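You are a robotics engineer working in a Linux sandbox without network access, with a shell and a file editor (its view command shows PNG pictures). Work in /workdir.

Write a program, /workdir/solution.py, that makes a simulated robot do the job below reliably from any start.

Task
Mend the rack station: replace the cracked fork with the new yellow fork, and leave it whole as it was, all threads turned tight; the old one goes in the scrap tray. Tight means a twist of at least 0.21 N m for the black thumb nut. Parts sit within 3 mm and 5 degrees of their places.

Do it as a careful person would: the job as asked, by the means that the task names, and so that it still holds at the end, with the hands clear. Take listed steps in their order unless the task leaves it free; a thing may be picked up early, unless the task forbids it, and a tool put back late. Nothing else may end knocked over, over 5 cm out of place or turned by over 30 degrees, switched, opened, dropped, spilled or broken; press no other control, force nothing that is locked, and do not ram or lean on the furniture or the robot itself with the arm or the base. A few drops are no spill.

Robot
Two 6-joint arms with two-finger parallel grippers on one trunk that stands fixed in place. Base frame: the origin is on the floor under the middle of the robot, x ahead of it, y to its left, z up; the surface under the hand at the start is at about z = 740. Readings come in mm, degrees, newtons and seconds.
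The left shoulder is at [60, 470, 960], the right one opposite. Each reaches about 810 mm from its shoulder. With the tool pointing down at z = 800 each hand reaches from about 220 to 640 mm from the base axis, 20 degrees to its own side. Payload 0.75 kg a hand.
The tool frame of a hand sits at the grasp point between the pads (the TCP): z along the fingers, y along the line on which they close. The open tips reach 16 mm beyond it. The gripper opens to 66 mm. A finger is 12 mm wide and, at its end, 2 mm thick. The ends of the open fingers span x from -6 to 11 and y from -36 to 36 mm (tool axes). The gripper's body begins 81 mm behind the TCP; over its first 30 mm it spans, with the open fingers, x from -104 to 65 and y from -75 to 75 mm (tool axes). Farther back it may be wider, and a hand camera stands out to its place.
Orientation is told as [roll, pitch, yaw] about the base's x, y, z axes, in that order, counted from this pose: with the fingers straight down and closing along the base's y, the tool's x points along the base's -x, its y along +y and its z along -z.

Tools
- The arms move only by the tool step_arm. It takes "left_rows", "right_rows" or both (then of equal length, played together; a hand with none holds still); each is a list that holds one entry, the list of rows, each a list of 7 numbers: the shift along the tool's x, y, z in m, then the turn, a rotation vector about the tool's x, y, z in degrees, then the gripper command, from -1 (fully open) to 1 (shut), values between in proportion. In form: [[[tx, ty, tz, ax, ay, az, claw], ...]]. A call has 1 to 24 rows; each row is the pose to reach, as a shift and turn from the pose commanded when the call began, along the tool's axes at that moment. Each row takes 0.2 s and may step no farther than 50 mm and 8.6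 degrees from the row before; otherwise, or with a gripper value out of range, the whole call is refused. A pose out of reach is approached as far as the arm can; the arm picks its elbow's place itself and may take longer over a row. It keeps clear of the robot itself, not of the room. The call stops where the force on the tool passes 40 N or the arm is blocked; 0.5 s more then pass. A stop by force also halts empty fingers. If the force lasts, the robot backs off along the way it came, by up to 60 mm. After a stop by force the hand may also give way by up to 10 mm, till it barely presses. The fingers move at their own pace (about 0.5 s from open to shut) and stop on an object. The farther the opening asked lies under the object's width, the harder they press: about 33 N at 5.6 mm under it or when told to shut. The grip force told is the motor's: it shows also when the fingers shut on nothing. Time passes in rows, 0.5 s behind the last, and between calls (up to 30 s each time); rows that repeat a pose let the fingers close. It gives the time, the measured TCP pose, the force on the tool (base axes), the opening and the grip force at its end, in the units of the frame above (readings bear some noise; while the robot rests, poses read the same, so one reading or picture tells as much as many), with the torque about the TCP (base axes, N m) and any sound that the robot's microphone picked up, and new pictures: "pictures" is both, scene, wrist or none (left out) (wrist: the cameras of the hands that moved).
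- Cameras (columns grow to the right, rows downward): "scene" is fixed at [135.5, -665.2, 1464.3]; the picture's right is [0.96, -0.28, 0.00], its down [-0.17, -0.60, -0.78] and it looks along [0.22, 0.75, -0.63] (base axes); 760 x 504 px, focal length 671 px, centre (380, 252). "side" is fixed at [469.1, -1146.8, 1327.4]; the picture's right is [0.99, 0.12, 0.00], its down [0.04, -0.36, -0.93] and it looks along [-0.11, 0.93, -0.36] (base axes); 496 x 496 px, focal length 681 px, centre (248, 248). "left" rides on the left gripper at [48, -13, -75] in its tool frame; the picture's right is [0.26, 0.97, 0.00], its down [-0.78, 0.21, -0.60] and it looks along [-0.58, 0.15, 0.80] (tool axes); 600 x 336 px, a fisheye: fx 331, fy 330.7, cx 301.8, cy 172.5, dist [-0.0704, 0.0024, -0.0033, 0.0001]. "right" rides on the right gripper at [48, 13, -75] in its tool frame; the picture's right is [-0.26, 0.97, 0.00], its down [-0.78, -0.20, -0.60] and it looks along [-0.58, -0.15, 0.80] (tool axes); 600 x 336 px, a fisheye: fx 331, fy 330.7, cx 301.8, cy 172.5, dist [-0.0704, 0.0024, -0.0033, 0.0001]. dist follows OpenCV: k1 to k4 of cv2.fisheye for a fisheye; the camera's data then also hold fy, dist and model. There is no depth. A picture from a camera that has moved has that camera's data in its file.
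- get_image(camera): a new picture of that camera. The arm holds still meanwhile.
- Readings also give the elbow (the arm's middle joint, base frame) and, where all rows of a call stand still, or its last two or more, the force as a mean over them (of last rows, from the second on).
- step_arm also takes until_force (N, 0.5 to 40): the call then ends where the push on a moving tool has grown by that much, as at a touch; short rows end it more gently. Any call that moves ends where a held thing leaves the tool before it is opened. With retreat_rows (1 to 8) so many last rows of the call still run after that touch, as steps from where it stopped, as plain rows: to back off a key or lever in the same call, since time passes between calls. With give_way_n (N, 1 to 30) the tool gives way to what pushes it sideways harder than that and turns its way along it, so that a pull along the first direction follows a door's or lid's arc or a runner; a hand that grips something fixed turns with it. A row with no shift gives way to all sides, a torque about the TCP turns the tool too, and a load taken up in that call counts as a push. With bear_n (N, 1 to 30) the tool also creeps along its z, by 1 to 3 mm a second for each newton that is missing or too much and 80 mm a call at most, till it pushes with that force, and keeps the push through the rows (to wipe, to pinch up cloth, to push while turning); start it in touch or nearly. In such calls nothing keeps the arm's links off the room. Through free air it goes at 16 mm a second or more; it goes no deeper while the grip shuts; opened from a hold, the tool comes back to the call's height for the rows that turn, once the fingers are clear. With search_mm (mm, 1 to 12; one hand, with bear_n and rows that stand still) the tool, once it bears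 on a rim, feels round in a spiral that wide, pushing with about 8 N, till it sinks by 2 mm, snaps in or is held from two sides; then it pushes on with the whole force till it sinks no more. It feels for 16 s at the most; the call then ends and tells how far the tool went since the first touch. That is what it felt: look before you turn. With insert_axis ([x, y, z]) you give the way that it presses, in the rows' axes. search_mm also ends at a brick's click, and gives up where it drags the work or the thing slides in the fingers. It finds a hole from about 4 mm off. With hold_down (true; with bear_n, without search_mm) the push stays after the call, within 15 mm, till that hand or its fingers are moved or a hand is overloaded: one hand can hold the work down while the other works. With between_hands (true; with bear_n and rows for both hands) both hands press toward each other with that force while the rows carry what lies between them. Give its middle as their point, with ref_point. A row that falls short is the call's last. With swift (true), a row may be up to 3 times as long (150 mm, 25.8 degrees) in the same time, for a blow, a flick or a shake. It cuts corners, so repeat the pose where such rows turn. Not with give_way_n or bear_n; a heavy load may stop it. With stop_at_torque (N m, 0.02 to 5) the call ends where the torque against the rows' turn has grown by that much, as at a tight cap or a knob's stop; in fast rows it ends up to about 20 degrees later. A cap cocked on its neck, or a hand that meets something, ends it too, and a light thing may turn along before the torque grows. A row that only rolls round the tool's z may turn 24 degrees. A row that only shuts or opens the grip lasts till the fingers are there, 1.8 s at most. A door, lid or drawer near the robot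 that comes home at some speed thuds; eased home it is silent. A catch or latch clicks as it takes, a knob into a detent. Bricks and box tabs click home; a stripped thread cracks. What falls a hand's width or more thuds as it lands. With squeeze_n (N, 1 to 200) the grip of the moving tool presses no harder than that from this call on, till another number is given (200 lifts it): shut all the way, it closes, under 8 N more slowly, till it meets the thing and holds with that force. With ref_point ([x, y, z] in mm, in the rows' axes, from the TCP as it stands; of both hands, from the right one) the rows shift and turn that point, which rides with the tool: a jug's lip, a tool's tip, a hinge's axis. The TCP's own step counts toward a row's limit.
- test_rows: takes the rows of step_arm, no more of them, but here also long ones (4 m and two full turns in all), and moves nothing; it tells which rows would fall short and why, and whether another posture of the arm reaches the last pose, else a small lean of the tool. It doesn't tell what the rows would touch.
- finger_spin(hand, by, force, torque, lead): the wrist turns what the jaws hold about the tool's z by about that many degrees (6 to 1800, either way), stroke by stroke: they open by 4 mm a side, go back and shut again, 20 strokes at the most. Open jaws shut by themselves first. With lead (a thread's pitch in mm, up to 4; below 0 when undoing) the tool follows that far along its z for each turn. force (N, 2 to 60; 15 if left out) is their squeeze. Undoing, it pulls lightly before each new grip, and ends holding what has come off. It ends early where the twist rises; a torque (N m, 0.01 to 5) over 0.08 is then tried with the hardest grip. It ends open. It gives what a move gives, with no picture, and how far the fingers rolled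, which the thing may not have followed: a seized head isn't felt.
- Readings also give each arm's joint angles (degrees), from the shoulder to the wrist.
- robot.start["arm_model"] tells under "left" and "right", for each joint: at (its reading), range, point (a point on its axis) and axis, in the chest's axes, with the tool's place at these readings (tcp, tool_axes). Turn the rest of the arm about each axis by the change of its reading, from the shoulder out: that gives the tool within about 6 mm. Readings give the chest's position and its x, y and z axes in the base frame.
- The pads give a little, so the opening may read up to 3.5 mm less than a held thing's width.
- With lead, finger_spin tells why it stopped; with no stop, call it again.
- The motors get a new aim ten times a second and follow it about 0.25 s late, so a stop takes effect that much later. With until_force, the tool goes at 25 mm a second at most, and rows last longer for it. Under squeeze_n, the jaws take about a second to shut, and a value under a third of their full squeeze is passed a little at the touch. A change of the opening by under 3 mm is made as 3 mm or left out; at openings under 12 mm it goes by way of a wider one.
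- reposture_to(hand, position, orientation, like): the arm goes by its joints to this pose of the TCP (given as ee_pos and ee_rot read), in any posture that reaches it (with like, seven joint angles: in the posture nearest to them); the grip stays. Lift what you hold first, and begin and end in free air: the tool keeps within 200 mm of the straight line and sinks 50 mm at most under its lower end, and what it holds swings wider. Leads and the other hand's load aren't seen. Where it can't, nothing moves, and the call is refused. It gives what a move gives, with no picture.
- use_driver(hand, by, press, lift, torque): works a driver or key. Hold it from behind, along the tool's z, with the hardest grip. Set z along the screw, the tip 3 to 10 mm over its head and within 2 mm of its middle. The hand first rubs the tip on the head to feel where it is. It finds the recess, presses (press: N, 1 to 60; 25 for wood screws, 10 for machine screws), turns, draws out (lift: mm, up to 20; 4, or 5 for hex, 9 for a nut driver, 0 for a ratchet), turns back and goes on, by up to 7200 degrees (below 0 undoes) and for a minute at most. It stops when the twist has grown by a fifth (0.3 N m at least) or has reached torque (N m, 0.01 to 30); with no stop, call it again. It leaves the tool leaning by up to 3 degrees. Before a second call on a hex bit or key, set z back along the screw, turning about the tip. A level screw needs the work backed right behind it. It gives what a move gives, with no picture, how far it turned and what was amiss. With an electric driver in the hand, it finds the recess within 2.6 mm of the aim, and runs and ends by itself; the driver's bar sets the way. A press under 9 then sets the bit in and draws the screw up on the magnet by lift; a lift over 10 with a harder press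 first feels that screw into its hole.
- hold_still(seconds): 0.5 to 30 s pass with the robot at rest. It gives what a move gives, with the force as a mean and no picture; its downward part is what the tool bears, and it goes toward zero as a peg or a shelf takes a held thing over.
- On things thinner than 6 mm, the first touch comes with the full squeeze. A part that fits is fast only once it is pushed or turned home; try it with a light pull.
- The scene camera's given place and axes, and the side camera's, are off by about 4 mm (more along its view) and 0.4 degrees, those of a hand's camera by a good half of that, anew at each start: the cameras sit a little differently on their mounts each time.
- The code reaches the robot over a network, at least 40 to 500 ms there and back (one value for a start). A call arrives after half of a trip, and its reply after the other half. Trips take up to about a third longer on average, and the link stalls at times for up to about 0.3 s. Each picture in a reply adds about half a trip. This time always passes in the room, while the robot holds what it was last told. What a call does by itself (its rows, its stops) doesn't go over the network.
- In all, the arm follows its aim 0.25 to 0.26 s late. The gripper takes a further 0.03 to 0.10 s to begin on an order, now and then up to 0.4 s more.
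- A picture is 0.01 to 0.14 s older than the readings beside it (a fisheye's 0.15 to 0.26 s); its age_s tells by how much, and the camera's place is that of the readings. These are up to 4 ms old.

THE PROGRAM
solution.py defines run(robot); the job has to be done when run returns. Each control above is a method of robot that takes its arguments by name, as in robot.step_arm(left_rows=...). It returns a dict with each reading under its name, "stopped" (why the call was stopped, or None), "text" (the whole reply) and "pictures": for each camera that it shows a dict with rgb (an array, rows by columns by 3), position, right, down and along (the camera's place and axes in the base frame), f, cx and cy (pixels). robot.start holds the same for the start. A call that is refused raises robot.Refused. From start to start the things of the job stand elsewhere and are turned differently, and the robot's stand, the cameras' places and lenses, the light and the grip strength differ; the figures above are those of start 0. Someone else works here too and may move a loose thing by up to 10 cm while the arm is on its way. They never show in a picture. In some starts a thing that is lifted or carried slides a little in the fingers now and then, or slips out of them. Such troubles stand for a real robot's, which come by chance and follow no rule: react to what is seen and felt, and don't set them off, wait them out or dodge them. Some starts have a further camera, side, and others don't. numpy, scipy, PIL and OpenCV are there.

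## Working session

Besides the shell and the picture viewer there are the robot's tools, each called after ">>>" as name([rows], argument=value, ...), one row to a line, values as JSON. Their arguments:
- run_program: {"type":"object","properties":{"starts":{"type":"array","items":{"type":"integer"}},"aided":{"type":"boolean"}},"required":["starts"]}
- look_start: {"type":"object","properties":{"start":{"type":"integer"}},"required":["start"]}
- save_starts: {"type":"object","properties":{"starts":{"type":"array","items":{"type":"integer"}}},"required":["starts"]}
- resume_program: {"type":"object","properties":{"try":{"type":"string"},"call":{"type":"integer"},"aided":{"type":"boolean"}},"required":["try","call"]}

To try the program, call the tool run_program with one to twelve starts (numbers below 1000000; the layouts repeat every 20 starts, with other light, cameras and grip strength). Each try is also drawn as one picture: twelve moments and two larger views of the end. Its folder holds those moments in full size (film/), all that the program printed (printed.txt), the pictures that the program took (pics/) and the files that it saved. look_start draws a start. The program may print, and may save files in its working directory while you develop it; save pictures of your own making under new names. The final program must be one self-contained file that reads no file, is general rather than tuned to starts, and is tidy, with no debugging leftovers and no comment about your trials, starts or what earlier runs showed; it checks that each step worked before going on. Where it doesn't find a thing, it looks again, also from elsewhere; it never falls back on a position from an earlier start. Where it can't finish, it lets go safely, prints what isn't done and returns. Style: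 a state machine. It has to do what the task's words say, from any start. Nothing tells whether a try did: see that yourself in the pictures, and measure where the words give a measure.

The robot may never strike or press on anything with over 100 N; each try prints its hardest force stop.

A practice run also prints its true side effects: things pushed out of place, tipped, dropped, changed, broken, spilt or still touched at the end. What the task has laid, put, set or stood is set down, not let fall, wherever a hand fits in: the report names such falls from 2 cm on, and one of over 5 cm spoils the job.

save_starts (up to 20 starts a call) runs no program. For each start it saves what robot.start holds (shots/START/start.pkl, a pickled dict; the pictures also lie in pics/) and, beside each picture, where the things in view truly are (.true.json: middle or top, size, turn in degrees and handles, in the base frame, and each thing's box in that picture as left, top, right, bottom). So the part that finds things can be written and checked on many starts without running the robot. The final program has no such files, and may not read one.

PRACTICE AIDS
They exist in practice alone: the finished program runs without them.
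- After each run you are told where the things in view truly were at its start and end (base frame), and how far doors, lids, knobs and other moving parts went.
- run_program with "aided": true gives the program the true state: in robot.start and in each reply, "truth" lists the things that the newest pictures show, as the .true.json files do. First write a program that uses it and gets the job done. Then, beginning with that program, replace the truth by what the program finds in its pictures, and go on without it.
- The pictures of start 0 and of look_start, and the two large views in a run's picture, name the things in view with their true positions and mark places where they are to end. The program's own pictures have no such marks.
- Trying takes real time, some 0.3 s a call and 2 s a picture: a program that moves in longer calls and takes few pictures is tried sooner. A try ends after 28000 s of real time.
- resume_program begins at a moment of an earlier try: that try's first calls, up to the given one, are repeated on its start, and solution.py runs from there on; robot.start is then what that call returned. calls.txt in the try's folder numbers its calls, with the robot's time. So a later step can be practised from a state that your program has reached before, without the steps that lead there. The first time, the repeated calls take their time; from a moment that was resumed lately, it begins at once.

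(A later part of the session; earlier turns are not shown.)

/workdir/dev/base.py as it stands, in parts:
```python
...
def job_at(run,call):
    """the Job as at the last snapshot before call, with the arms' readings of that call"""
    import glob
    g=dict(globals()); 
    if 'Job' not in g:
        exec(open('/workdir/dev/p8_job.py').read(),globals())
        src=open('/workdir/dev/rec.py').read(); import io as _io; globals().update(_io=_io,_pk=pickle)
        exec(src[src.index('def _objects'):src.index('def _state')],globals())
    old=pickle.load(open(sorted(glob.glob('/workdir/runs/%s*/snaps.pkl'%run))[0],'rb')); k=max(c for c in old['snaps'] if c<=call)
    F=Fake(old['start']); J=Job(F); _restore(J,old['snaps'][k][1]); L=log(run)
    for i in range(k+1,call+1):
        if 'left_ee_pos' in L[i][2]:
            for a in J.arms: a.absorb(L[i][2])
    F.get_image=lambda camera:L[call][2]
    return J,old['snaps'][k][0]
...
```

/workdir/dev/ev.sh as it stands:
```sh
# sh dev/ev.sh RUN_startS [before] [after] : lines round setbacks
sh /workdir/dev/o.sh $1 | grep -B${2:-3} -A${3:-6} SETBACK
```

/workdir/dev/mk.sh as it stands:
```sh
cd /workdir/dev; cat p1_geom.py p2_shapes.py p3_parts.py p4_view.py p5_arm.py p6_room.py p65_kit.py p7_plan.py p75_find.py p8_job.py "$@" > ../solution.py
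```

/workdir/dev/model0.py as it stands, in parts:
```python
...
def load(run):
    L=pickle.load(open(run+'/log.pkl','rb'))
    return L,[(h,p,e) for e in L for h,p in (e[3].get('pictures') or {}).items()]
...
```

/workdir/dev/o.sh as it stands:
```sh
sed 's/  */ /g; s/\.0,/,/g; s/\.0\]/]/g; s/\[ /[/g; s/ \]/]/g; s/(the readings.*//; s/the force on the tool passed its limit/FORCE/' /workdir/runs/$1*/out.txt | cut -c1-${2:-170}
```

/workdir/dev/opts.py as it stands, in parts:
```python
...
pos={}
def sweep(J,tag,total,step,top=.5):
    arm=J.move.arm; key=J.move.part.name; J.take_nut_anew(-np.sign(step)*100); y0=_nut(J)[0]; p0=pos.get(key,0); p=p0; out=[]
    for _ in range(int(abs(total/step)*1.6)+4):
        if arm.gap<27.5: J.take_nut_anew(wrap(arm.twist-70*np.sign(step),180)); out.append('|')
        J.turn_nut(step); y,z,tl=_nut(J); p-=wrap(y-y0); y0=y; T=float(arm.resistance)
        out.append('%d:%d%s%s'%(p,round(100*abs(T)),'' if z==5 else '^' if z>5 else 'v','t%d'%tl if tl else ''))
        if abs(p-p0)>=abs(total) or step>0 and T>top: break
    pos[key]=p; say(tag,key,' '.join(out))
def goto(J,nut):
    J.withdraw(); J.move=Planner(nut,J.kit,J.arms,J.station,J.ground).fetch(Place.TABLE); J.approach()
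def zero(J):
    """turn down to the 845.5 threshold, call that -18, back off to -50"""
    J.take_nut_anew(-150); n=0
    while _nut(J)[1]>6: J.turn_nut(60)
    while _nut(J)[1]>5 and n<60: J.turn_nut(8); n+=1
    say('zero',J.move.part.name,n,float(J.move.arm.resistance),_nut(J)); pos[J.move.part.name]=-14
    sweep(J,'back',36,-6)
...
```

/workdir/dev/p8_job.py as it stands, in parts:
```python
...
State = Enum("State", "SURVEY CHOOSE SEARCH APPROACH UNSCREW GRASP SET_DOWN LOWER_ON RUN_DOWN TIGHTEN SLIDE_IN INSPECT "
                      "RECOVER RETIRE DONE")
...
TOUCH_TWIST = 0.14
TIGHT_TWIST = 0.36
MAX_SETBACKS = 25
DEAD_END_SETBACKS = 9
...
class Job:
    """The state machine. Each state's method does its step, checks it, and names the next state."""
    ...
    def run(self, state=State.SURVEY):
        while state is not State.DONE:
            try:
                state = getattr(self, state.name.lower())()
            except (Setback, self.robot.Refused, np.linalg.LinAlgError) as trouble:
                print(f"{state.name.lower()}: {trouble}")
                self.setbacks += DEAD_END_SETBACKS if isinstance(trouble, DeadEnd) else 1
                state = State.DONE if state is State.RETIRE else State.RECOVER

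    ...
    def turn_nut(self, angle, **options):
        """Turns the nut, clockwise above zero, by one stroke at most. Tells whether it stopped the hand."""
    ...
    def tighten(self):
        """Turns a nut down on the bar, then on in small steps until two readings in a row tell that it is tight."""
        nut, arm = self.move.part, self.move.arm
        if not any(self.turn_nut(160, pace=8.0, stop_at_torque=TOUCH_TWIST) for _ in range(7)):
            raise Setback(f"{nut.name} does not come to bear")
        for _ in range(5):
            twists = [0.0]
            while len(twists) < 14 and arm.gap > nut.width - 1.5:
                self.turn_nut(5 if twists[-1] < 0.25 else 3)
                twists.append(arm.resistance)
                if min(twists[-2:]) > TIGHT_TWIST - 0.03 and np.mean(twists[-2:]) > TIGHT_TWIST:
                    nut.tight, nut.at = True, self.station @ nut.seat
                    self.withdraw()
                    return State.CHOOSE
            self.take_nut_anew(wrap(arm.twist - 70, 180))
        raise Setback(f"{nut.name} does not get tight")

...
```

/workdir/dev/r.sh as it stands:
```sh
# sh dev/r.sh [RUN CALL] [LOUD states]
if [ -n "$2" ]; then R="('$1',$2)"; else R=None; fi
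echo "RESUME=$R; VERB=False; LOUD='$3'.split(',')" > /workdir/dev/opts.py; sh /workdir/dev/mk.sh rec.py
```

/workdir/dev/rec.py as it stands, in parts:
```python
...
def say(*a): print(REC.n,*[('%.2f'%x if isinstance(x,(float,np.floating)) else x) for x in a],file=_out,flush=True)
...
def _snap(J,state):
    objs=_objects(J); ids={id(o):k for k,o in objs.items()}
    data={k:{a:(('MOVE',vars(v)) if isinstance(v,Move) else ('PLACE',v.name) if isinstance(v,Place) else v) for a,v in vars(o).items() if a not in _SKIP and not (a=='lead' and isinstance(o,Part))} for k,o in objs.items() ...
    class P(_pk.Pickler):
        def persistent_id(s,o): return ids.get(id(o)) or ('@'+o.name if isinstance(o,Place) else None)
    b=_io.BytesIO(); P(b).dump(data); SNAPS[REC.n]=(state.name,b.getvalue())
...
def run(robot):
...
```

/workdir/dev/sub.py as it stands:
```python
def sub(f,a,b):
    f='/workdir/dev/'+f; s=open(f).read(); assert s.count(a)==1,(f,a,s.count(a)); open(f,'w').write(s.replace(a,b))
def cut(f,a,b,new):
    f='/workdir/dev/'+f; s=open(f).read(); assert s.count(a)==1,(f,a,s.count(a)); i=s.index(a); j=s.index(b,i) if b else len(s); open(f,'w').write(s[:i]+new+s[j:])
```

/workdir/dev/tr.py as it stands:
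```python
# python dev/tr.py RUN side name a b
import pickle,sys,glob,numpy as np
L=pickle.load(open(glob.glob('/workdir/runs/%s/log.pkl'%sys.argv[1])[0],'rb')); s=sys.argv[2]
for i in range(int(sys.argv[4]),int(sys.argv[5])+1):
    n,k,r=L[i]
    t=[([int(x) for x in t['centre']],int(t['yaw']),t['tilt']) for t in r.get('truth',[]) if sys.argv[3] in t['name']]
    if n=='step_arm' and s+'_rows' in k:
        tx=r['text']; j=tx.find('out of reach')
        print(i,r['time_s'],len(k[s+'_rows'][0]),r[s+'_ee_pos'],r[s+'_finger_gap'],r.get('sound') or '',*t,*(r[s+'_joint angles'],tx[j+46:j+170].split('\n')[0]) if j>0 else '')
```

```bash
cd /workdir && sh dev/r.sh "" "" "" && cat dev/xt.py >> dev/opts.py; cat >> dev/opts.py <<'E'
def EXP(J):
    R,L=J.kit.nuts
    def ex(J):
        A=J.move.part; B=R if A is L else L
        zero(J)
        goto(J,B); zero(J)
        sweep(J,'B down',130,4,.46)
        sweep(J,'B up',pos[B.name]+50,-4)
        sweep(J,'B down',36,4,.46)
        goto(J,A)
        sweep(J,'A down',130,4,.46)
        sweep(J,'A up',pos[A.name]+50,-4)
        goto(J,B)
        sweep(J,'B down',130,4,.46)
        sweep(J,'B up',pos[B.name]+50,-4)
        return State.DONE
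    old=Job.tighten
    def t(J): _snap(J,State.TIGHTEN); say('EXP'); return ex(J)
    Job.tighten=t; J.run()
E
```

```text
(no output)
```

>>> run_program(starts=[0], aided=true)

```text
start 0: the program ran to its end; ended at 1526 s after 794 calls; force stops 0; side effects: fork nut is still touched; picture: runs/047_start0/film.png
truly, at the start (base frame, mm): yellow fork middle [335.0, 98.0, 747.0], turned 46.0 degrees; clamp bar middle [455.0, -10.0, 830.0], turned -90.0 degrees; empty tool holder middle [395.0, -10.0, 831.0], turned -90.0 degrees; black thumb nut middle [455.0, 38.0, 845.0], turned -90.0 degrees; black thumb nut middle [455.0, -58.0, 845.0], turned -90.0 degrees; cracked fork middle [425.0, -10.0, 817.0], turned -90.0 degrees; fork scrap top [440.0, -210.0, 744.0], turned -90.0 degrees; scrap tray middle [440.0, -210.0, 752.0], turned -90.0 degrees; flange disc middle [355.0, -380.0, 744.0], turned -90.0 degrees; long sanding strip middle [460.0, -380.0, 763.0], turned 0.0 degrees; rack station leaflet middle [637.0, -10.0, 873.0], turned -90.0 degrees; long sanding strip middle [460.0, -418.0, 763.0], turned 0.0 degrees
truly, at the end (base frame, mm): yellow fork middle [425.0, -10.0, 817.0], turned -90.0 degrees; clamp bar middle [456.0, -11.0, 830.0], turned -90.0 degrees; empty tool holder middle [267.0, -284.0, 802.0], turned -91.0 degrees; black thumb nut middle [455.0, 38.0, 846.0], turned -16.0 degrees; black thumb nut middle [455.0, -58.0, 846.0], turned 71.0 degrees; cracked fork middle [439.0, -207.0, 751.0], turned -89.0 degrees; fork scrap top [440.0, -210.0, 744.0], turned -90.0 degrees; rack station leaflet middle [637.0, -10.0, 873.0], turned -90.0 degrees; scrap tray middle [440.0, -210.0, 752.0], turned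 -90.0 degrees; long sanding strip middle [460.0, -380.0, 763.0], turned 0.0 degrees; flange disc middle [355.0, -380.0, 744.0], turned -90.0 degrees; long sanding strip middle [460.0, -418.0, 763.0], turned 0.0 degrees; long sanding strip middle [460.0, -456.0, 763.0], turned 0.0 degrees; long strip rack middle [460.0, -475.0, 747.0], turned -90.0 degrees; flange disc middle [355.0, -470.0, 744.0], turned -90.0 degrees; long sanding strip middle [460.0, -494.0, 763.0], turned 0.0 degrees
```

```bash
cd /workdir && sh dev/o.sh 047_start0 900 | tail -22
```

```text
428 == the right nut right grip [2] ~24 505 TABLE -> SEAT [0. -48.] t=922
442 LOWER_ON
464 placed [-0.5 -0.4 8. -0. -0. 0.] true-belief [1 0 0] yaw 0 tilt 0/0
464 == the right nut right grip [] ~0 590 SEAT -> SEAT [0. -48.] t=991
471 RUN_DOWN
517 == the left nut left grip [] ~0 604 SEAT -> SEAT [-0. 48.] t=1118
527 EXP
578 zero the left nut 30 0.08 (-52, 5, 0)
589 back the left nut -19:6 -25:6^ -31:6^ -37:8^ -43:6^ -49:8^ -55:9^
591 == the right nut right grip [] ~0 590 SEAT -> TABLE [-79.2 -86.4] t=1229
615 zero the right nut 10 0.13 (30, 5, 0)
628 back the right nut -20:9 -25:6^ -31:9^ -37:4^ -43:7^ -49:13^ -55:7^
651 B down the right nut -51:6^ -47:4^ -43:11^ -39:5^ -35:8^ -32:6^ -27:8^ -23:7^ -20:8 -16:6 -12:7 -8:13 -5:17 -2:27 1:31 3:39 6:40 8:46
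674 B up the right nut 8:23 8:16 8:19 8:39 4:35 0:23 -4:17 -8:15 -12:8 -16:2 -20:8 -24:4^ -28:9^ -32:4^ -36:10^ -40:5^ -44:4^ -48:4^ -52:8^
689 B down the right nut -48:8^ -44:8^ -40:5^ -36:4^ -32:6^ -29:4^ -24:8^ -20:5^ -17:6 -13:10
691 == the left nut left grip [] ~0 604 SEAT -> TABLE [21.3 134.1] t=1371
722 A down the left nut -51:7^ -47:8^ -44:6^ -40:7^ -35:6^ -31:8^ -28:7^ -23:9^ -20:12^ -16:21 -12:36 -11:30 -11:26 -10:18 -10:23 -10:37 -8:50
742 A up the left nut -9:36 -9:23 -9:18 -9:20 -10:37 -14:28 -18:13 -22:11^ -26:7^ -30:6^ -34:11^ -38:6^ -42:9^ -47:7^ -51:4^
744 == the right nut right grip [] ~0 590 SEAT -> TABLE [-79.2 -86.4] t=1446
768 B down the right nut -9:13 -6:15 -2:26 2:29 2:22 2:21 3:29 6:38 9:47
794 B up the right nut 8:33 8:23 8:3 8:21 6:34 2:28 -2:18 -6:15 -10:8 -14:10 -18:4^ -22:2^ -26:6^ -30:4^ -34:6^ -38:7^ -42:6^ -46:5^ -50:4^
794 END t=1525 setbacks 0 ['the tool holder']
```

```bash
cd /workdir
sh dev/r.sh 047_start0 527 "" && cat dev/xt.py >> dev/opts.py; cat >> dev/opts.py <<'E'
def EXP(J):
    R,L=J.kit.nuts; A=J.move.part; B=R if A is L else L
    zero(J)
    goto(J,B); zero(J)
    sweep(J,'B down',130,4,.44)
    goto(J,A)
    sweep(J,'A up',400,-40)
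    goto(J,B)
    sweep(J,'B up',45,-3)
    sweep(J,'B down',100,5,.44)
    sweep(J,'B up',500,-40)
    sweep(J,'B down',440,40,.3)
    sweep(J,'B down',300,8,.44)
E
```

```text
(no output)
```

>>> resume_program(try="047_start0", call=527, aided=true)

```text
start 0: the program ran to its end; ended at 1555 s after 275 calls; force stops 0; side effects: fork nut is still touched; picture: runs/048_start0/film.png
truly, at the start (base frame, mm): yellow fork middle [335.0, 98.0, 747.0], turned 46.0 degrees; clamp bar middle [455.0, -10.0, 830.0], turned -90.0 degrees; empty tool holder middle [395.0, -10.0, 831.0], turned -90.0 degrees; black thumb nut middle [455.0, 38.0, 845.0], turned -90.0 degrees; black thumb nut middle [455.0, -58.0, 845.0], turned -90.0 degrees; cracked fork middle [425.0, -10.0, 817.0], turned -90.0 degrees; fork scrap top [440.0, -210.0, 744.0], turned -90.0 degrees; scrap tray middle [440.0, -210.0, 752.0], turned -90.0 degrees; flange disc middle [355.0, -380.0, 744.0], turned -90.0 degrees; long sanding strip middle [460.0, -380.0, 763.0], turned 0.0 degrees; rack station leaflet middle [637.0, -10.0, 873.0], turned -90.0 degrees; long sanding strip middle [460.0, -418.0, 763.0], turned 0.0 degrees
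truly, at the end (base frame, mm): yellow fork middle [425.0, -10.0, 817.0], turned -90.0 degrees; clamp bar middle [456.0, -11.0, 831.0], turned -90.0 degrees; empty tool holder middle [267.0, -284.0, 802.0], turned -91.0 degrees; black thumb nut middle [455.0, 38.0, 847.0], turned 65.0 degrees; black thumb nut middle [455.0, -58.0, 845.0], turned -64.0 degrees; cracked fork middle [439.0, -207.0, 751.0], turned -89.0 degrees; fork scrap top [440.0, -210.0, 744.0], turned -90.0 degrees; rack station leaflet middle [637.0, -10.0, 873.0], turned -90.0 degrees; scrap tray middle [440.0, -210.0, 752.0], turned -90.0 degrees; long sanding strip middle [460.0, -380.0, 763.0], turned 0.0 degrees; flange disc middle [355.0, -380.0, 744.0], turned -90.0 degrees; long sanding strip middle [460.0, -418.0, 763.0], turned 0.0 degrees; long sanding strip middle [460.0, -456.0, 763.0], turned 0.0 degrees; long strip rack middle [460.0, -475.0, 747.0], turned -90.0 degrees; flange disc middle [355.0, -470.0, 744.0], turned -90.0 degrees; long sanding strip middle [460.0, -494.0, 763.0], turned 0.0 degrees
```

```bash
cd /workdir && sh dev/o.sh 048_start0 900 | tail -22
```

```text
579 zero the left nut 30 0.07 (-51, 5, 0)
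582 gauge 0.69 84 h -1.11 saw -0.73
584 roll -6 got -5.2 T -0.05 e5 -0.3 z 119.15 gap 28.60
585 roll -6 got -6.1 T -0.08 e5 -0.2 z 119.25 gap 28.60
586 roll -6 got -5.7 T -0.05 e5 -0.5 z 119.25 gap 28.60
587 roll -6 got -6.3 T -0.07 e5 -0.2 z 119.25 gap 28.60
588 roll -6 got -5.8 T -0.07 e5 -0.4 z 119.25 gap 28.60
589 roll -6 got -6.3 T -0.09 e5 -0.1 z 119.25 gap 28.60
589 back the left nut -19:5^ -25:8^ -31:5^ -38:7^ -43:7^ -50:9^
591 == the right nut right grip [] ~0 590 SEAT -> TABLE [-79.2 -86.4] t=1232
614 zero the right nut 9 0.04 (38, 5, 0)
625 back the right nut -19:5^ -26:6^ -31:8^ -37:6^ -43:6^ -49:7^ -55:4^
647 B down the right nut -52:2^ -48:7^ -43:9^ -40:5^ -35:5^ -32:8^ -27:8^ -23:8^ -19:4^ -15:10^ -11:7 -7:8 -3:15 1:24 4:24 8:38 12:46
649 == the left nut left grip [] ~0 604 SEAT -> TABLE [21.3 134.1] t=1318
681 A up the left nut -89:10^ -129:8^ -169:9^ -209:5^ -249:8^ -290:6^ -329:10^ -369:7^ -409:8^ -449:8^ -489:5^
683 == the right nut right grip [] ~0 590 SEAT -> TABLE [-79.2 -86.4] t=1382
714 B up the right nut 9:5 6:4 3:4 0:8 -3:7 -6:9 -9:7 -12:13 -15:7^ -18:6^ -21:4^ -24:2^ -27:8^ -30:6^ -32:4^ -36:6^
740 B down the right nut -31:10^ -26:8^ -22:6^ -16:8^ -11:6 -6:6 -1:6 4:8 9:7 14:11 19:7t1 23:10t1 29:9t1 33:6t1 39:6t1 43:9t1 49:10t1 54:15t1 58:22t1 63:23t1 68:19t1
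763 B up the right nut 30:6t1 -10:7 -50:6^ -91:7^ -130:6^ -170:6^ -209:7^ -249:2^ -289:2^ -329:2^ -369:5^ -410:6^ -450:4^
783 B down the right nut -410:5^ -370:7^ -330:6^ -290:4^ -250:3^ -210:7^ -170:10^ -130:3^ -90:8^ -50:8^ -10:7
802 B down the right nut -3:9 6:5 13:9 21:8t1 30:7t1 37:6t1 46:11t1 53:11t1 61:23t1 68:27t1 69:6t1 73:32t1 80:40t1 85:40t1 88:46t1
802 END t=1555 setbacks 0 ['the tool holder']
```

```bash
cd /workdir
python - <<'E'
import pickle,glob,numpy as np
from scipy.spatial.transform import Rotation as R
for d in sorted(glob.glob('/workdir/runs/03[345]*')+glob.glob('/workdir/runs/04[04]*')):
    L=pickle.load(open(d+'/log.pkl','rb')); out={}; F={}; last={}; pk={}
    for e in L:
        if e is None or e[0]!='step_arm': continue
        n,k,r=e; s='left' if 'left_rows' in k else 'right'
        z=(R.from_euler('xyz',r[s+'_ee_rot'],degrees=True).as_matrix()@np.diag([-1,1,-1]))[:,2]
        q=r[s+'_joint angles'][-1]; dq=q-last.get(s,q); last[s]=q; T=-np.dot(r[s+'_torque'],z)
        if 27<r[s+'_finger_gap']<30.5:
            F.setdefault(s,[]).append(r[s+'_finger_force'])
            if abs(dq)>150 and not r['stopped'] and 'stop_at_torque' in k: out.setdefault(s,[]).append(T)
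            if 2<abs(dq)<6 and len(k[s+'_rows'][0])==1: pk.setdefault(s,[]).append(T)
    print(d[-11:],*['%s free %.2f±%.2f F %.0f max %.2f |'%(s[0],np.median(out[s]),np.std(out[s]),np.median(F[s]),max(pk.get(s,[0]))) for s in out])
E
```

```text
/033_start0 l free 0.06±0.02 F 33 max 0.37 | r free 0.05±0.03 F 33 max 0.53 |
/033_start2 l free 0.05±0.03 F 33 max 0.40 | r free 0.06±0.02 F 33 max 0.40 |
/033_start3
/033_start4
/033_start6 l free 0.06±0.02 F 33 max 0.43 |
/033_start7 r free 0.07±0.02 F 33 max 0.41 |
034_start10 r free 0.06±0.02 F 33 max 0.44 |
034_start11 r free 0.06±0.02 F 33 max 0.48 |
/034_start3
/034_start4 l free 0.07±0.01 F 33 max 0.41 | r free 0.04±0.03 F 33 max 0.40 |
/034_start8 r free 0.06±0.01 F 33 max 0.40 |
/034_start9 l free 0.08±0.02 F 33 max 0.41 | r free 0.06±0.03 F 33 max 0.42 |
035_start12 l free 0.06±0.03 F 33 max 0.39 |
035_start13 l free 0.05±0.01 F 33 max 0.43 | r free 0.06±0.06 F 33 max 0.41 |
035_start15 l free 0.07±0.02 F 33 max 0.43 |
035_start16 l free 0.07±0.03 F 33 max 0.52 | r free 0.06±0.03 F 33 max 0.39 |
035_start17 l free 0.08±0.01 F 33 max 0.39 | r free 0.07±0.01 F 33 max 0.38 |
035_start18
035_start19 l free 0.05±0.02 F 33 max 0.46 | r free 0.08±0.01 F 33 max 0.46 |
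035_start21 l free 0.08±0.02 F 32 max 0.51 | r free 0.06±0.02 F 32 max 0.43 |
035_start22 l free 0.06±0.03 F 33 max 0.40 | r free 0.07±0.01 F 33 max 0.38 |
035_start23 r free 0.07±0.03 F 33 max 0.49 |
035_start25 l free 0.07±0.05 F 33 max 0.38 | r free 0.06±0.00 F 33 max 0.38 |
035_start34 r free 0.08±0.02 F 33 max 0.43 |
040_start13 l free 0.06±0.03 F 33 max 0.42 | r free 0.06±0.02 F 33 max 0.41 |
040_start15 l free 0.07±0.02 F 33 max 0.42 |
040_start17 l free 0.07±0.03 F 33 max 0.38 | r free 0.05±0.02 F 33 max 0.40 |
040_start21 l free 0.08±0.02 F 32 max 0.45 | r free 0.06±0.03 F 32 max 0.39 |
040_start34
/040_start9 l free 0.07±0.01 F 33 max 0.43 | r free 0.07±0.02 F 33 max 0.37 |
044_start60 l free 0.09±0.03 F 33 max 0.50 | r free 0.08±0.03 F 33 max 0.51 |
044_start63
044_start66 l free 0.06±0.02 F 33 max 0.52 |
044_start72 l free 0.06±0.01 F 33 max 0.46 |
```

```bash
cd /workdir && python - <<'E'
exec(open('dev/sub.py').read())
sub('p8_job.py','''TIGHT_TWIST = 0.36
''','''WRIST_FRICTION = 0.07
TIGHT_TWISTS = (0.35, 0.35, 0.35, 0.35, 0.32, 0.29, 0.26)
''')
sub('p8_job.py','''        """Turns a nut down on the bar, then on in small steps until two readings in a row tell that it is tight."""
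''','''        """Turns a nut down on the bar, then on in small steps until two readings in a row tell that it is tight.

        The twist aimed at lies well over the one asked for. It is eased where the fingers slip grip after grip.
        """
''')
sub('p8_job.py','''        for _ in range(5):
            twists = [0.0]
            while len(twists) < 14 and arm.gap > nut.width - 1.5:
                self.turn_nut(5 if twists[-1] < 0.25 else 3)
                twists.append(arm.resistance)
                if min(twists[-2:]) > TIGHT_TWIST - 0.03 and np.mean(twists[-2:]) > TIGHT_TWIST:
''','''        for tight in TIGHT_TWISTS:
            twists = [0.0]
            while len(twists) < 16 and arm.gap > nut.width - 1.5:
                self.turn_nut(5 if twists[-1] < 0.2 else 3)
                twists.append(arm.resistance - WRIST_FRICTION)
                if min(twists[-2:]) > tight - 0.04 and np.mean(twists[-2:]) > tight:
''')
sub('p8_job.py','except (Setback, self.robot.Refused, np.linalg.LinAlgError) as trouble:','except (Setback, self.robot.Refused, ValueError) as trouble:')
E
python -c "import numpy as np; print(np.linalg.LinAlgError.__mro__)"; sh dev/r.sh "" "" "" ; python -c "import ast;ast.parse(open('/workdir/solution.py').read())"; cat dev/opts.py
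```

```text
(<class 'numpy.linalg.LinAlgError'>, <class 'ValueError'>, <class 'Exception'>, <class 'BaseException'>, <class 'object'>)
RESUME=None; VERB=False; LOUD=''.split(',')
```

>>> run_program(starts=[3,18,34,16,65,69], aided=true)

```text
start 3: the program ran to its end; ended at 1438 s after 707 calls; force stops 0; side effects: none; picture: runs/049_start3/film.png
truly, at the start (base frame, mm): yellow fork middle [359.0, 84.0, 747.0], turned -91.0 degrees; clamp bar middle [455.0, -60.0, 830.0], turned -90.0 degrees; empty tool holder middle [395.0, -60.0, 831.0], turned -90.0 degrees; black thumb nut middle [455.0, -12.0, 845.0], turned -90.0 degrees; black thumb nut middle [455.0, -108.0, 845.0], turned -90.0 degrees; cracked fork middle [425.0, -60.0, 817.0], turned -90.0 degrees; fork scrap top [440.0, -260.0, 744.0], turned -90.0 degrees; scrap tray middle [440.0, -260.0, 752.0], turned -90.0 degrees; long sanding strip middle [460.0, -430.0, 763.0], turned 0.0 degrees; flange disc middle [355.0, -430.0, 744.0], turned -90.0 degrees; long sanding strip middle [460.0, -468.0, 763.0], turned 0.0 degrees; long sanding strip middle [460.0, -506.0, 763.0], turned 0.0 degrees; rack station leaflet middle [637.0, -60.0, 873.0], turned -90.0 degrees; flange disc middle [355.0, -520.0, 744.0], turned -90.0 degrees; long strip rack middle [460.0, -525.0, 747.0], turned -90.0 degrees; long sanding strip middle [460.0, -544.0, 763.0], turned 0.0 degrees
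truly, at the end (base frame, mm): yellow fork middle [425.0, -60.0, 817.0], turned -90.0 degrees; clamp bar middle [456.0, -59.0, 830.0], turned -90.0 degrees; empty tool holder middle [396.0, -60.0, 831.0], turned -90.0 degrees; black thumb nut middle [455.0, -12.0, 845.0], turned 1.0 degrees; black thumb nut middle [455.0, -108.0, 845.0], turned 17.0 degrees; cracked fork middle [438.0, -260.0, 751.0], turned -89.0 degrees; fork scrap top [440.0, -260.0, 744.0], turned -90.0 degrees; flange disc middle [355.0, -430.0, 744.0], turned -90.0 degrees; scrap tray middle [440.0, -260.0, 752.0], turned -90.0 degrees; flange disc middle [355.0, -520.0, 744.0], turned -90.0 degrees; long sanding strip middle [460.0, -430.0, 763.0], turned 0.0 degrees; long sanding strip middle [460.0, -468.0, 763.0], turned 0.0 degrees; long sanding strip middle [460.0, -506.0, 763.0], turned 0.0 degrees; slotted hub middle [345.0, -610.0, 758.0], turned -90.0 degrees; long sanding strip middle [460.0, -544.0, 763.0], turned 0.0 degrees; long strip rack middle [460.0, -525.0, 747.0], turned -90.0 degrees

start 18: the program ran to its end; ended at 1691 s after 781 calls; force stops 6, the hardest at 45 N; side effects: none; picture: runs/049_start18/film.png
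truly, at the start (base frame, mm): yellow fork middle [343.0, 65.0, 747.0], turned 69.0 degrees; clamp bar middle [455.0, -60.0, 830.0], turned -90.0 degrees; empty tool holder middle [395.0, -60.0, 831.0], turned -90.0 degrees; black thumb nut middle [455.0, -12.0, 845.0], turned -90.0 degrees; black thumb nut middle [455.0, -108.0, 845.0], turned -90.0 degrees; cracked fork middle [425.0, -60.0, 817.0], turned -90.0 degrees; fork scrap top [440.0, -260.0, 744.0], turned -90.0 degrees; scrap tray middle [440.0, -260.0, 752.0], turned -90.0 degrees; long sanding strip middle [460.0, -430.0, 763.0], turned 0.0 degrees; flange disc middle [355.0, -430.0, 744.0], turned -90.0 degrees; long sanding strip middle [460.0, -468.0, 763.0], turned 0.0 degrees; rack station leaflet middle [637.0, -60.0, 873.0], turned -90.0 degrees; long sanding strip middle [460.0, -506.0, 763.0], turned 0.0 degrees; long strip rack middle [460.0, -525.0, 747.0], turned -90.0 degrees; flange disc middle [355.0, -520.0, 744.0], turned -90.0 degrees; long sanding strip middle [460.0, -544.0, 763.0], turned 0.0 degrees
truly, at the end (base frame, mm): yellow fork middle [425.0, -60.0, 817.0], turned -90.0 degrees; clamp bar middle [456.0, -59.0, 830.0], turned -90.0 degrees; empty tool holder middle [396.0, -59.0, 831.0], turned -91.0 degrees; black thumb nut middle [455.0, -12.0, 845.0], turned 25.0 degrees; black thumb nut middle [455.0, -108.0, 846.0], turned 3.0 degrees; cracked fork middle [442.0, -259.0, 751.0], turned -94.0 degrees; fork scrap top [439.0, -261.0, 744.0], turned -90.0 degrees; flange disc middle [355.0, -430.0, 744.0], turned -90.0 degrees; flange disc middle [355.0, -520.0, 744.0], turned -90.0 degrees; scrap tray middle [439.0, -261.0, 752.0], turned -90.0 degrees; long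 sanding strip middle [460.0, -430.0, 763.0], turned 0.0 degrees; long sanding strip middle [460.0, -468.0, 763.0], turned 0.0 degrees; long sanding strip middle [460.0, -506.0, 763.0], turned 0.0 degrees; slotted hub middle [345.0, -610.0, 758.0], turned -90.0 degrees; long sanding strip middle [460.0, -544.0, 763.0], turned 0.0 degrees; long strip rack middle [460.0, -525.0, 747.0], turned -90.0 degrees
approach: the clamp bar is not where it was
tighten: the fingers don't get around the left nut

start 34: the program ran to its end; ended at 1050 s after 177 calls; force stops 0; side effects: fork holder on the floor; picture: runs/049_start34/film.png
truly, at the start (base frame, mm): yellow fork middle [430.0, 118.0, 747.0], turned 133.0 degrees; clamp bar middle [505.0, -110.0, 830.0], turned -90.0 degrees; empty tool holder middle [445.0, -110.0, 831.0], turned -90.0 degrees; black thumb nut middle [505.0, -62.0, 845.0], turned -90.0 degrees; black thumb nut middle [505.0, -158.0, 845.0], turned -90.0 degrees; cracked fork middle [475.0, -110.0, 817.0], turned -90.0 degrees; fork scrap top [490.0, -310.0, 744.0], turned -90.0 degrees; scrap tray middle [490.0, -310.0, 752.0], turned -90.0 degrees; flange disc middle [405.0, -480.0, 744.0], turned -90.0 degrees; long sanding strip middle [510.0, -480.0, 763.0], turned 0.0 degrees; rack station leaflet middle [687.0, -110.0, 873.0], turned -90.0 degrees; long sanding strip middle [510.0, -518.0, 763.0], turned 0.0 degrees
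truly, at the end (base frame, mm): yellow fork middle [430.0, 118.0, 747.0], turned 133.0 degrees; clamp bar middle [505.0, -110.0, 830.0], turned -90.0 degrees; empty tool holder middle [10.0, -581.0, 21.0], turned -34.0 degrees; black thumb nut middle [505.0, -62.0, 845.0], turned -90.0 degrees; black thumb nut middle [505.0, -158.0, 845.0], turned -90.0 degrees; cracked fork middle [475.0, -110.0, 817.0], turned -90.0 degrees; fork scrap top [490.0, -310.0, 744.0], turned -90.0 degrees; flange disc middle [405.0, -480.0, 744.0], turned -90.0 degrees; scrap tray middle [490.0, -310.0, 752.0], turned -90.0 degrees; flange disc middle [405.0, -570.0, 744.0], turned -90.0 degrees; long sanding strip middle [510.0, -480.0, 763.0], turned 0.0 degrees; long sanding strip middle [510.0, -518.0, 763.0], turned 0.0 degrees; long sanding strip middle [510.0, -556.0, 763.0], turned 0.0 degrees
set_down: the tool holder has left the hand
search: the tool holder is nowhere to be seen
search: the tool holder is nowhere to be seen
search: the tool holder is nowhere to be seen
not done: the cracked fork is not in the scrap tray
not done: the yellow fork is not on its seat
not done: the tool holder is not on its seat

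start 16: the program ran to its end; ended at 1320 s after 670 calls; force stops 0; side effects: none; picture: runs/049_start16/film.png
truly, at the start (base frame, mm): yellow fork middle [347.0, 228.0, 747.0], turned -45.0 degrees; clamp bar middle [455.0, 40.0, 830.0], turned -90.0 degrees; empty tool holder middle [395.0, 40.0, 831.0], turned -90.0 degrees; black thumb nut middle [455.0, 88.0, 845.0], turned -90.0 degrees; black thumb nut middle [455.0, -8.0, 845.0], turned -90.0 degrees; cracked fork middle [425.0, 40.0, 817.0], turned -90.0 degrees; fork scrap top [440.0, -160.0, 744.0], turned -90.0 degrees; scrap tray middle [440.0, -160.0, 752.0], turned -90.0 degrees; flange disc middle [355.0, -330.0, 744.0], turned -90.0 degrees; long sanding strip middle [460.0, -330.0, 763.0], turned 0.0 degrees; rack station leaflet middle [637.0, 40.0, 873.0], turned -90.0 degrees; long sanding strip middle [460.0, -368.0, 763.0], turned 0.0 degrees; long sanding strip middle [460.0, -406.0, 763.0], turned 0.0 degrees; flange disc middle [355.0, -420.0, 744.0], turned -90.0 degrees; long strip rack middle [460.0, -425.0, 747.0], turned -90.0 degrees
truly, at the end (base frame, mm): yellow fork middle [425.0, 40.0, 817.0], turned -90.0 degrees; clamp bar middle [455.0, 39.0, 830.0], turned -90.0 degrees; empty tool holder middle [396.0, 40.0, 831.0], turned -90.0 degrees; black thumb nut middle [455.0, 88.0, 845.0], turned -55.0 degrees; black thumb nut middle [455.0, -8.0, 846.0], turned 45.0 degrees; cracked fork middle [437.0, -162.0, 751.0], turned -90.0 degrees; fork scrap top [440.0, -163.0, 744.0], turned -90.0 degrees; flange disc middle [355.0, -330.0, 744.0], turned -90.0 degrees; flange disc middle [355.0, -420.0, 744.0], turned -90.0 degrees; slotted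 hub middle [345.0, -510.0, 758.0], turned -90.0 degrees; long sanding strip middle [460.0, -330.0, 763.0], turned 0.0 degrees; long sanding strip middle [460.0, -368.0, 763.0], turned 0.0 degrees; long sanding strip middle [460.0, -406.0, 763.0], turned 0.0 degrees; long sanding strip middle [460.0, -444.0, 763.0], turned 0.0 degrees; long strip rack middle [460.0, -425.0, 747.0], turned -90.0 degrees; long sanding strip middle [460.0, -482.0, 763.0], turned 0.0 degrees

start 65: the program ran to its end; ended at 1268 s after 698 calls; force stops 0; side effects: none; picture: runs/049_start65/film.png
truly, at the start (base frame, mm): yellow fork middle [348.0, 30.0, 747.0], turned -92.0 degrees; clamp bar middle [455.0, -60.0, 830.0], turned -90.0 degrees; empty tool holder middle [395.0, -60.0, 831.0], turned -90.0 degrees; black thumb nut middle [455.0, -12.0, 845.0], turned -90.0 degrees; black thumb nut middle [455.0, -108.0, 845.0], turned -90.0 degrees; cracked fork middle [425.0, -60.0, 817.0], turned -90.0 degrees; fork scrap top [440.0, -260.0, 744.0], turned -90.0 degrees; scrap tray middle [440.0, -260.0, 752.0], turned -90.0 degrees; rack station leaflet middle [637.0, -60.0, 873.0], turned -90.0 degrees; long sanding strip middle [460.0, -430.0, 763.0], turned 0.0 degrees; flange disc middle [355.0, -430.0, 744.0], turned -90.0 degrees; long sanding strip middle [460.0, -468.0, 763.0], turned 0.0 degrees; long sanding strip middle [460.0, -506.0, 763.0], turned 0.0 degrees; flange disc middle [355.0, -520.0, 744.0], turned -90.0 degrees
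truly, at the end (base frame, mm): yellow fork middle [425.0, -60.0, 817.0], turned -90.0 degrees; clamp bar middle [455.0, -61.0, 830.0], turned -90.0 degrees; empty tool holder middle [395.0, -60.0, 831.0], turned -90.0 degrees; black thumb nut middle [455.0, -12.0, 845.0], turned 146.0 degrees; black thumb nut middle [455.0, -108.0, 845.0], turned 27.0 degrees; cracked fork middle [439.0, -262.0, 751.0], turned -94.0 degrees; fork scrap top [439.0, -263.0, 744.0], turned -90.0 degrees; flange disc middle [355.0, -430.0, 744.0], turned -90.0 degrees; scrap tray middle [439.0, -263.0, 752.0], turned -90.0 degrees; flange disc middle [355.0, -520.0, 744.0], turned -90.0 degrees; long sanding strip middle [460.0, -430.0, 763.0], turned 0.0 degrees; long sanding strip middle [460.0, -468.0, 763.0], turned 0.0 degrees; long sanding strip middle [460.0, -506.0, 763.0], turned 0.0 degrees; slotted hub middle [345.0, -610.0, 758.0], turned -90.0 degrees; long sanding strip middle [460.0, -544.0, 763.0], turned 0.0 degrees; long strip rack middle [460.0, -525.0, 747.0], turned -90.0 degrees

start 69: the program ran to its end; ended at 1547 s after 678 calls; force stops 0; side effects: none; picture: runs/049_start69/film.png
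truly, at the start (base frame, mm): yellow fork middle [360.0, 143.0, 747.0], turned -91.0 degrees; clamp bar middle [405.0, -10.0, 830.0], turned -90.0 degrees; empty tool holder middle [345.0, -10.0, 831.0], turned -90.0 degrees; black thumb nut middle [405.0, 38.0, 845.0], turned -90.0 degrees; black thumb nut middle [405.0, -58.0, 845.0], turned -90.0 degrees; cracked fork middle [375.0, -10.0, 817.0], turned -90.0 degrees; fork scrap top [390.0, -210.0, 744.0], turned -90.0 degrees; scrap tray middle [390.0, -210.0, 752.0], turned -90.0 degrees; rack station leaflet middle [587.0, -10.0, 873.0], turned -90.0 degrees; long sanding strip middle [410.0, -380.0, 763.0], turned 0.0 degrees; flange disc middle [305.0, -380.0, 744.0], turned -90.0 degrees; long sanding strip middle [410.0, -418.0, 763.0], turned 0.0 degrees; long sanding strip middle [410.0, -456.0, 763.0], turned 0.0 degrees; flange disc middle [305.0, -470.0, 744.0], turned -90.0 degrees; long strip rack middle [410.0, -475.0, 747.0], turned -90.0 degrees; long sanding strip middle [410.0, -494.0, 763.0], turned 0.0 degrees
truly, at the end (base frame, mm): yellow fork middle [375.0, -10.0, 817.0], turned -89.0 degrees; clamp bar middle [405.0, -11.0, 830.0], turned -90.0 degrees; empty tool holder middle [346.0, -11.0, 831.0], turned -90.0 degrees; black thumb nut middle [405.0, 38.0, 845.0], turned -55.0 degrees; black thumb nut middle [405.0, -58.0, 846.0], turned -10.0 degrees; cracked fork middle [387.0, -211.0, 751.0], turned -92.0 degrees; fork scrap top [389.0, -211.0, 744.0], turned -90.0 degrees; flange disc middle [305.0, -380.0, 744.0], turned -90.0 degrees; long sanding strip middle [410.0, -380.0, 763.0], turned 0.0 degrees; flange disc middle [305.0, -470.0, 744.0], turned -90.0 degrees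; long sanding strip middle [410.0, -418.0, 763.0], turned 0.0 degrees; long sanding strip middle [410.0, -456.0, 763.0], turned 0.0 degrees; scrap tray middle [389.0, -211.0, 752.0], turned -90.0 degrees; slotted hub middle [295.0, -560.0, 758.0], turned -90.0 degrees; long sanding strip middle [410.0, -494.0, 763.0], turned 0.0 degrees; long strip rack middle [410.0, -475.0, 747.0], turned -90.0 degrees
```

```bash
cd /workdir; sh dev/o.sh 049_start34 | head -14; python dev/tr.py 049_start34 right holder 18 50; echo; sh dev/ev.sh 049_start18 12 6
```

```text
9 == the tool holder right grip [0] ~0 542 SEAT -> TABLE [-179.9 -285.] t=17
54 ! stopped in row 5 (right hand): the held thing left the tool; the commanded pose is now the 
54 SETBACK Setback('the tool holder has left the hand')
54 RECOVER
56 SEARCH
65 hint 1 None 16s
65 hint 2 None 11s
67 hint 3 None 17s
68 hint 4 None 15s
69 see r 0.78 947 [-0.3 0.4 2.3 0.6 -0.5 0.2]
69 hint 5 None 17s
71 hint 6 None 15s
76 hint 7 None 16s
78 hint 8 None 16s
18 47.3 15 [447.6, -104.2, 844.6] 66.0  ([445, -110, 831], -90, 0)
19 48.7 2 [447.6, -104.3, 844.5] 29.4  ([445, -110, 831], -90, 0)
21 51.4 6 [441.7, -105.0, 844.4] 29.4  ([439, -111, 831], -90, 0)
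22 53.5 6 [433.3, -105.1, 844.4] 29.2  ([431, -111, 831], -90, 0)
23 55.5 6 [424.6, -105.2, 844.5] 29.2  ([422, -111, 831], -90, 0)
24 57.5 6 [415.5, -105.1, 844.2] 29.1  ([413, -111, 831], -89, 1)
25 59.5 6 [402.9, -105.9, 838.0] 29.1  ([400, -111, 825], -89, 2)
26 61.5 6 [393.4, -105.0, 838.6] 29.1  ([390, -111, 825], -89, 2)
27 63.6 6 [385.3, -104.8, 838.8] 29.1  ([382, -110, 825], -89, 3)
28 65.6 6 [376.5, -106.1, 839.0] 29.1  ([373, -112, 826], -89, 2)
30 68.4 4 [373.1, -117.9, 833.0] 29.1  ([370, -124, 819], -89, 3)
31 70.2 5 [372.7, -129.4, 836.1] 29.1  ([370, -135, 822], -89, 3)
32 71.8 4 [370.6, -141.1, 838.4] 29.1  ([368, -146, 825], -89, 2)
33 73.5 4 [368.1, -152.4, 839.6] 29.1  ([365, -157, 826], -89, 2)
34 75.1 4 [367.3, -163.2, 839.3] 29.1  ([364, -168, 826], -89, 2)
35 76.8 4 [365.7, -174.1, 839.5] 29.1  ([363, -179, 826], -89, 2)
36 78.6 5 [362.5, -185.8, 839.7] 29.1  ([359, -190, 826], -89, 1)
37 80.5 5 [360.7, -198.2, 840.0] 29.1  ([357, -203, 826], -89, 2)
38 82.1 4 [359.4, -208.5, 839.0] 29.1  ([356, -213, 825], -89, 1)
39 84.0 5 [357.5, -220.3, 840.0] 29.1  ([354, -224, 826], -89, 1)
40 85.9 5 [355.9, -231.9, 839.1] 29.1  ([353, -236, 825], -90, 1)
41 87.5 4 [353.7, -243.4, 839.6] 29.1  ([350, -247, 826], -90, 1)
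42 89.1 4 [351.2, -253.9, 839.1] 29.1  ([348, -258, 825], -90, 1)
43 91.0 5 [350.5, -266.4, 839.2] 29.1  ([347, -270, 825], -90, 1)
44 92.7 4 [347.8, -277.9, 839.3] 29.1  ([345, -281, 826], -90, 1)
45 94.4 4 [345.4, -289.1, 839.0] 29.1  ([342, -292, 825], -90, 1)
46 96.0 4 [343.6, -300.3, 839.7] 29.1  ([341, -303, 826], -90, 1)
47 97.8 5 [341.3, -312.0, 839.0] 29.1  ([338, -315, 825], -90, 1)
48 99.5 4 [339.8, -324.0, 838.9] 29.1  ([337, -327, 825], -91, 1)
49 101.1 4 [337.3, -334.6, 839.0] 29.1  ([335, -337, 825], -91, 0)
50 102.9 5 [335.7, -346.2, 839.1] 29.1  ([333, -348, 825], -90, 0)

223 == the clamp bar left grip [4] ~28 586 SEAT -> TABLE [-1.2 150.] t=485
248 see l 0.92 238 [1.3 2.4 -2. 0.6 0.1 0.7]
256 == the cracked fork right grip [0] ~20 527 SEAT -> TRAY [16.6 -196.7] t=552
279 tray 1.00 33 [-0.1 -4.7 -4.8] 
286 == the yellow fork left grip [0] ~20 613 TABLE -> TABLE [-178.7 68.9] t=613
290 new 0.95 140 [3.2 1.6 -0.7] [-0.2 -0.3 -2.3 -0.1 -0.1 0.1]
311 == the yellow fork right grip [0] ~20 527 TABLE -> SEAT [0. 0.] t=664
327 settle 7 [-0.2 -0.3 1.2 0.2 -0.1 0.1]
330 LOWER_ON
358 placed [1.2 0.2 0. -0. -0. -0.1] true-belief [-1 0 0] yaw 0 tilt 0/0
358 == the clamp bar left grip [4] ~28 586 TABLE -> SEAT [0. 0.] t=766
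366 bar 0.10 202 None 
366 SETBACK Setback('the clamp bar is not where it was')
366 RECOVER
368 SEARCH
374 hint 1 (array([-8, 210, 5]), 0) 5s
384 ident 3 0.74 [-7 212 6] tip 1 true-belief [0 -1 0] yaw -1 tilt 0/1 17s
384 FOUND the clamp bar TABLE
384 truth ['scrap tray [-16 -201 12] yaw -90 tilt 0']
--
573 placed [0.1 -0.3 8. -0. -0. 0.] true-belief [0 0 0] yaw 0 tilt 0/0
573 == the right nut right grip [] ~0 555 SEAT -> SEAT [-0. -48.] t=1242
580 RUN_DOWN
624 == the left nut right grip [] ~4 611 SEAT -> SEAT [0. 48.] t=1358
631 TIGHTEN
635 ! stopped in row 3 (right hand): FORCE at 40 N (the reading 
637 ! stopped in row 2 (right hand): FORCE at 45 N (the reading 
638 ! stopped in row 4 (right hand): FORCE at 43 N (the reading 
639 ! stopped in row 4 (right hand): FORCE at 43 N (the reading 
640 ! stopped in row 6 (right hand): FORCE at 42 N (the reading 
641 ! stopped in row 6 (right hand): FORCE at 40 N (the reading 
641 settle 8 [31.4 -2. 13.7 3.4 -5.1 -0.5]
641 SETBACK Setback("the fingers don't get around the left nut")
641 RECOVER
643 == the left nut right grip [] ~4 609 SEAT -> SEAT [0. 48.] t=1392
652 TIGHTEN
693 == the right nut right grip [] ~0 555 SEAT -> SEAT [-0. -48.] t=1520
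700 TIGHTEN
719 == the tool holder right grip [0] ~0 550 TABLE -> SEAT [-60. 0.] t=1558
```

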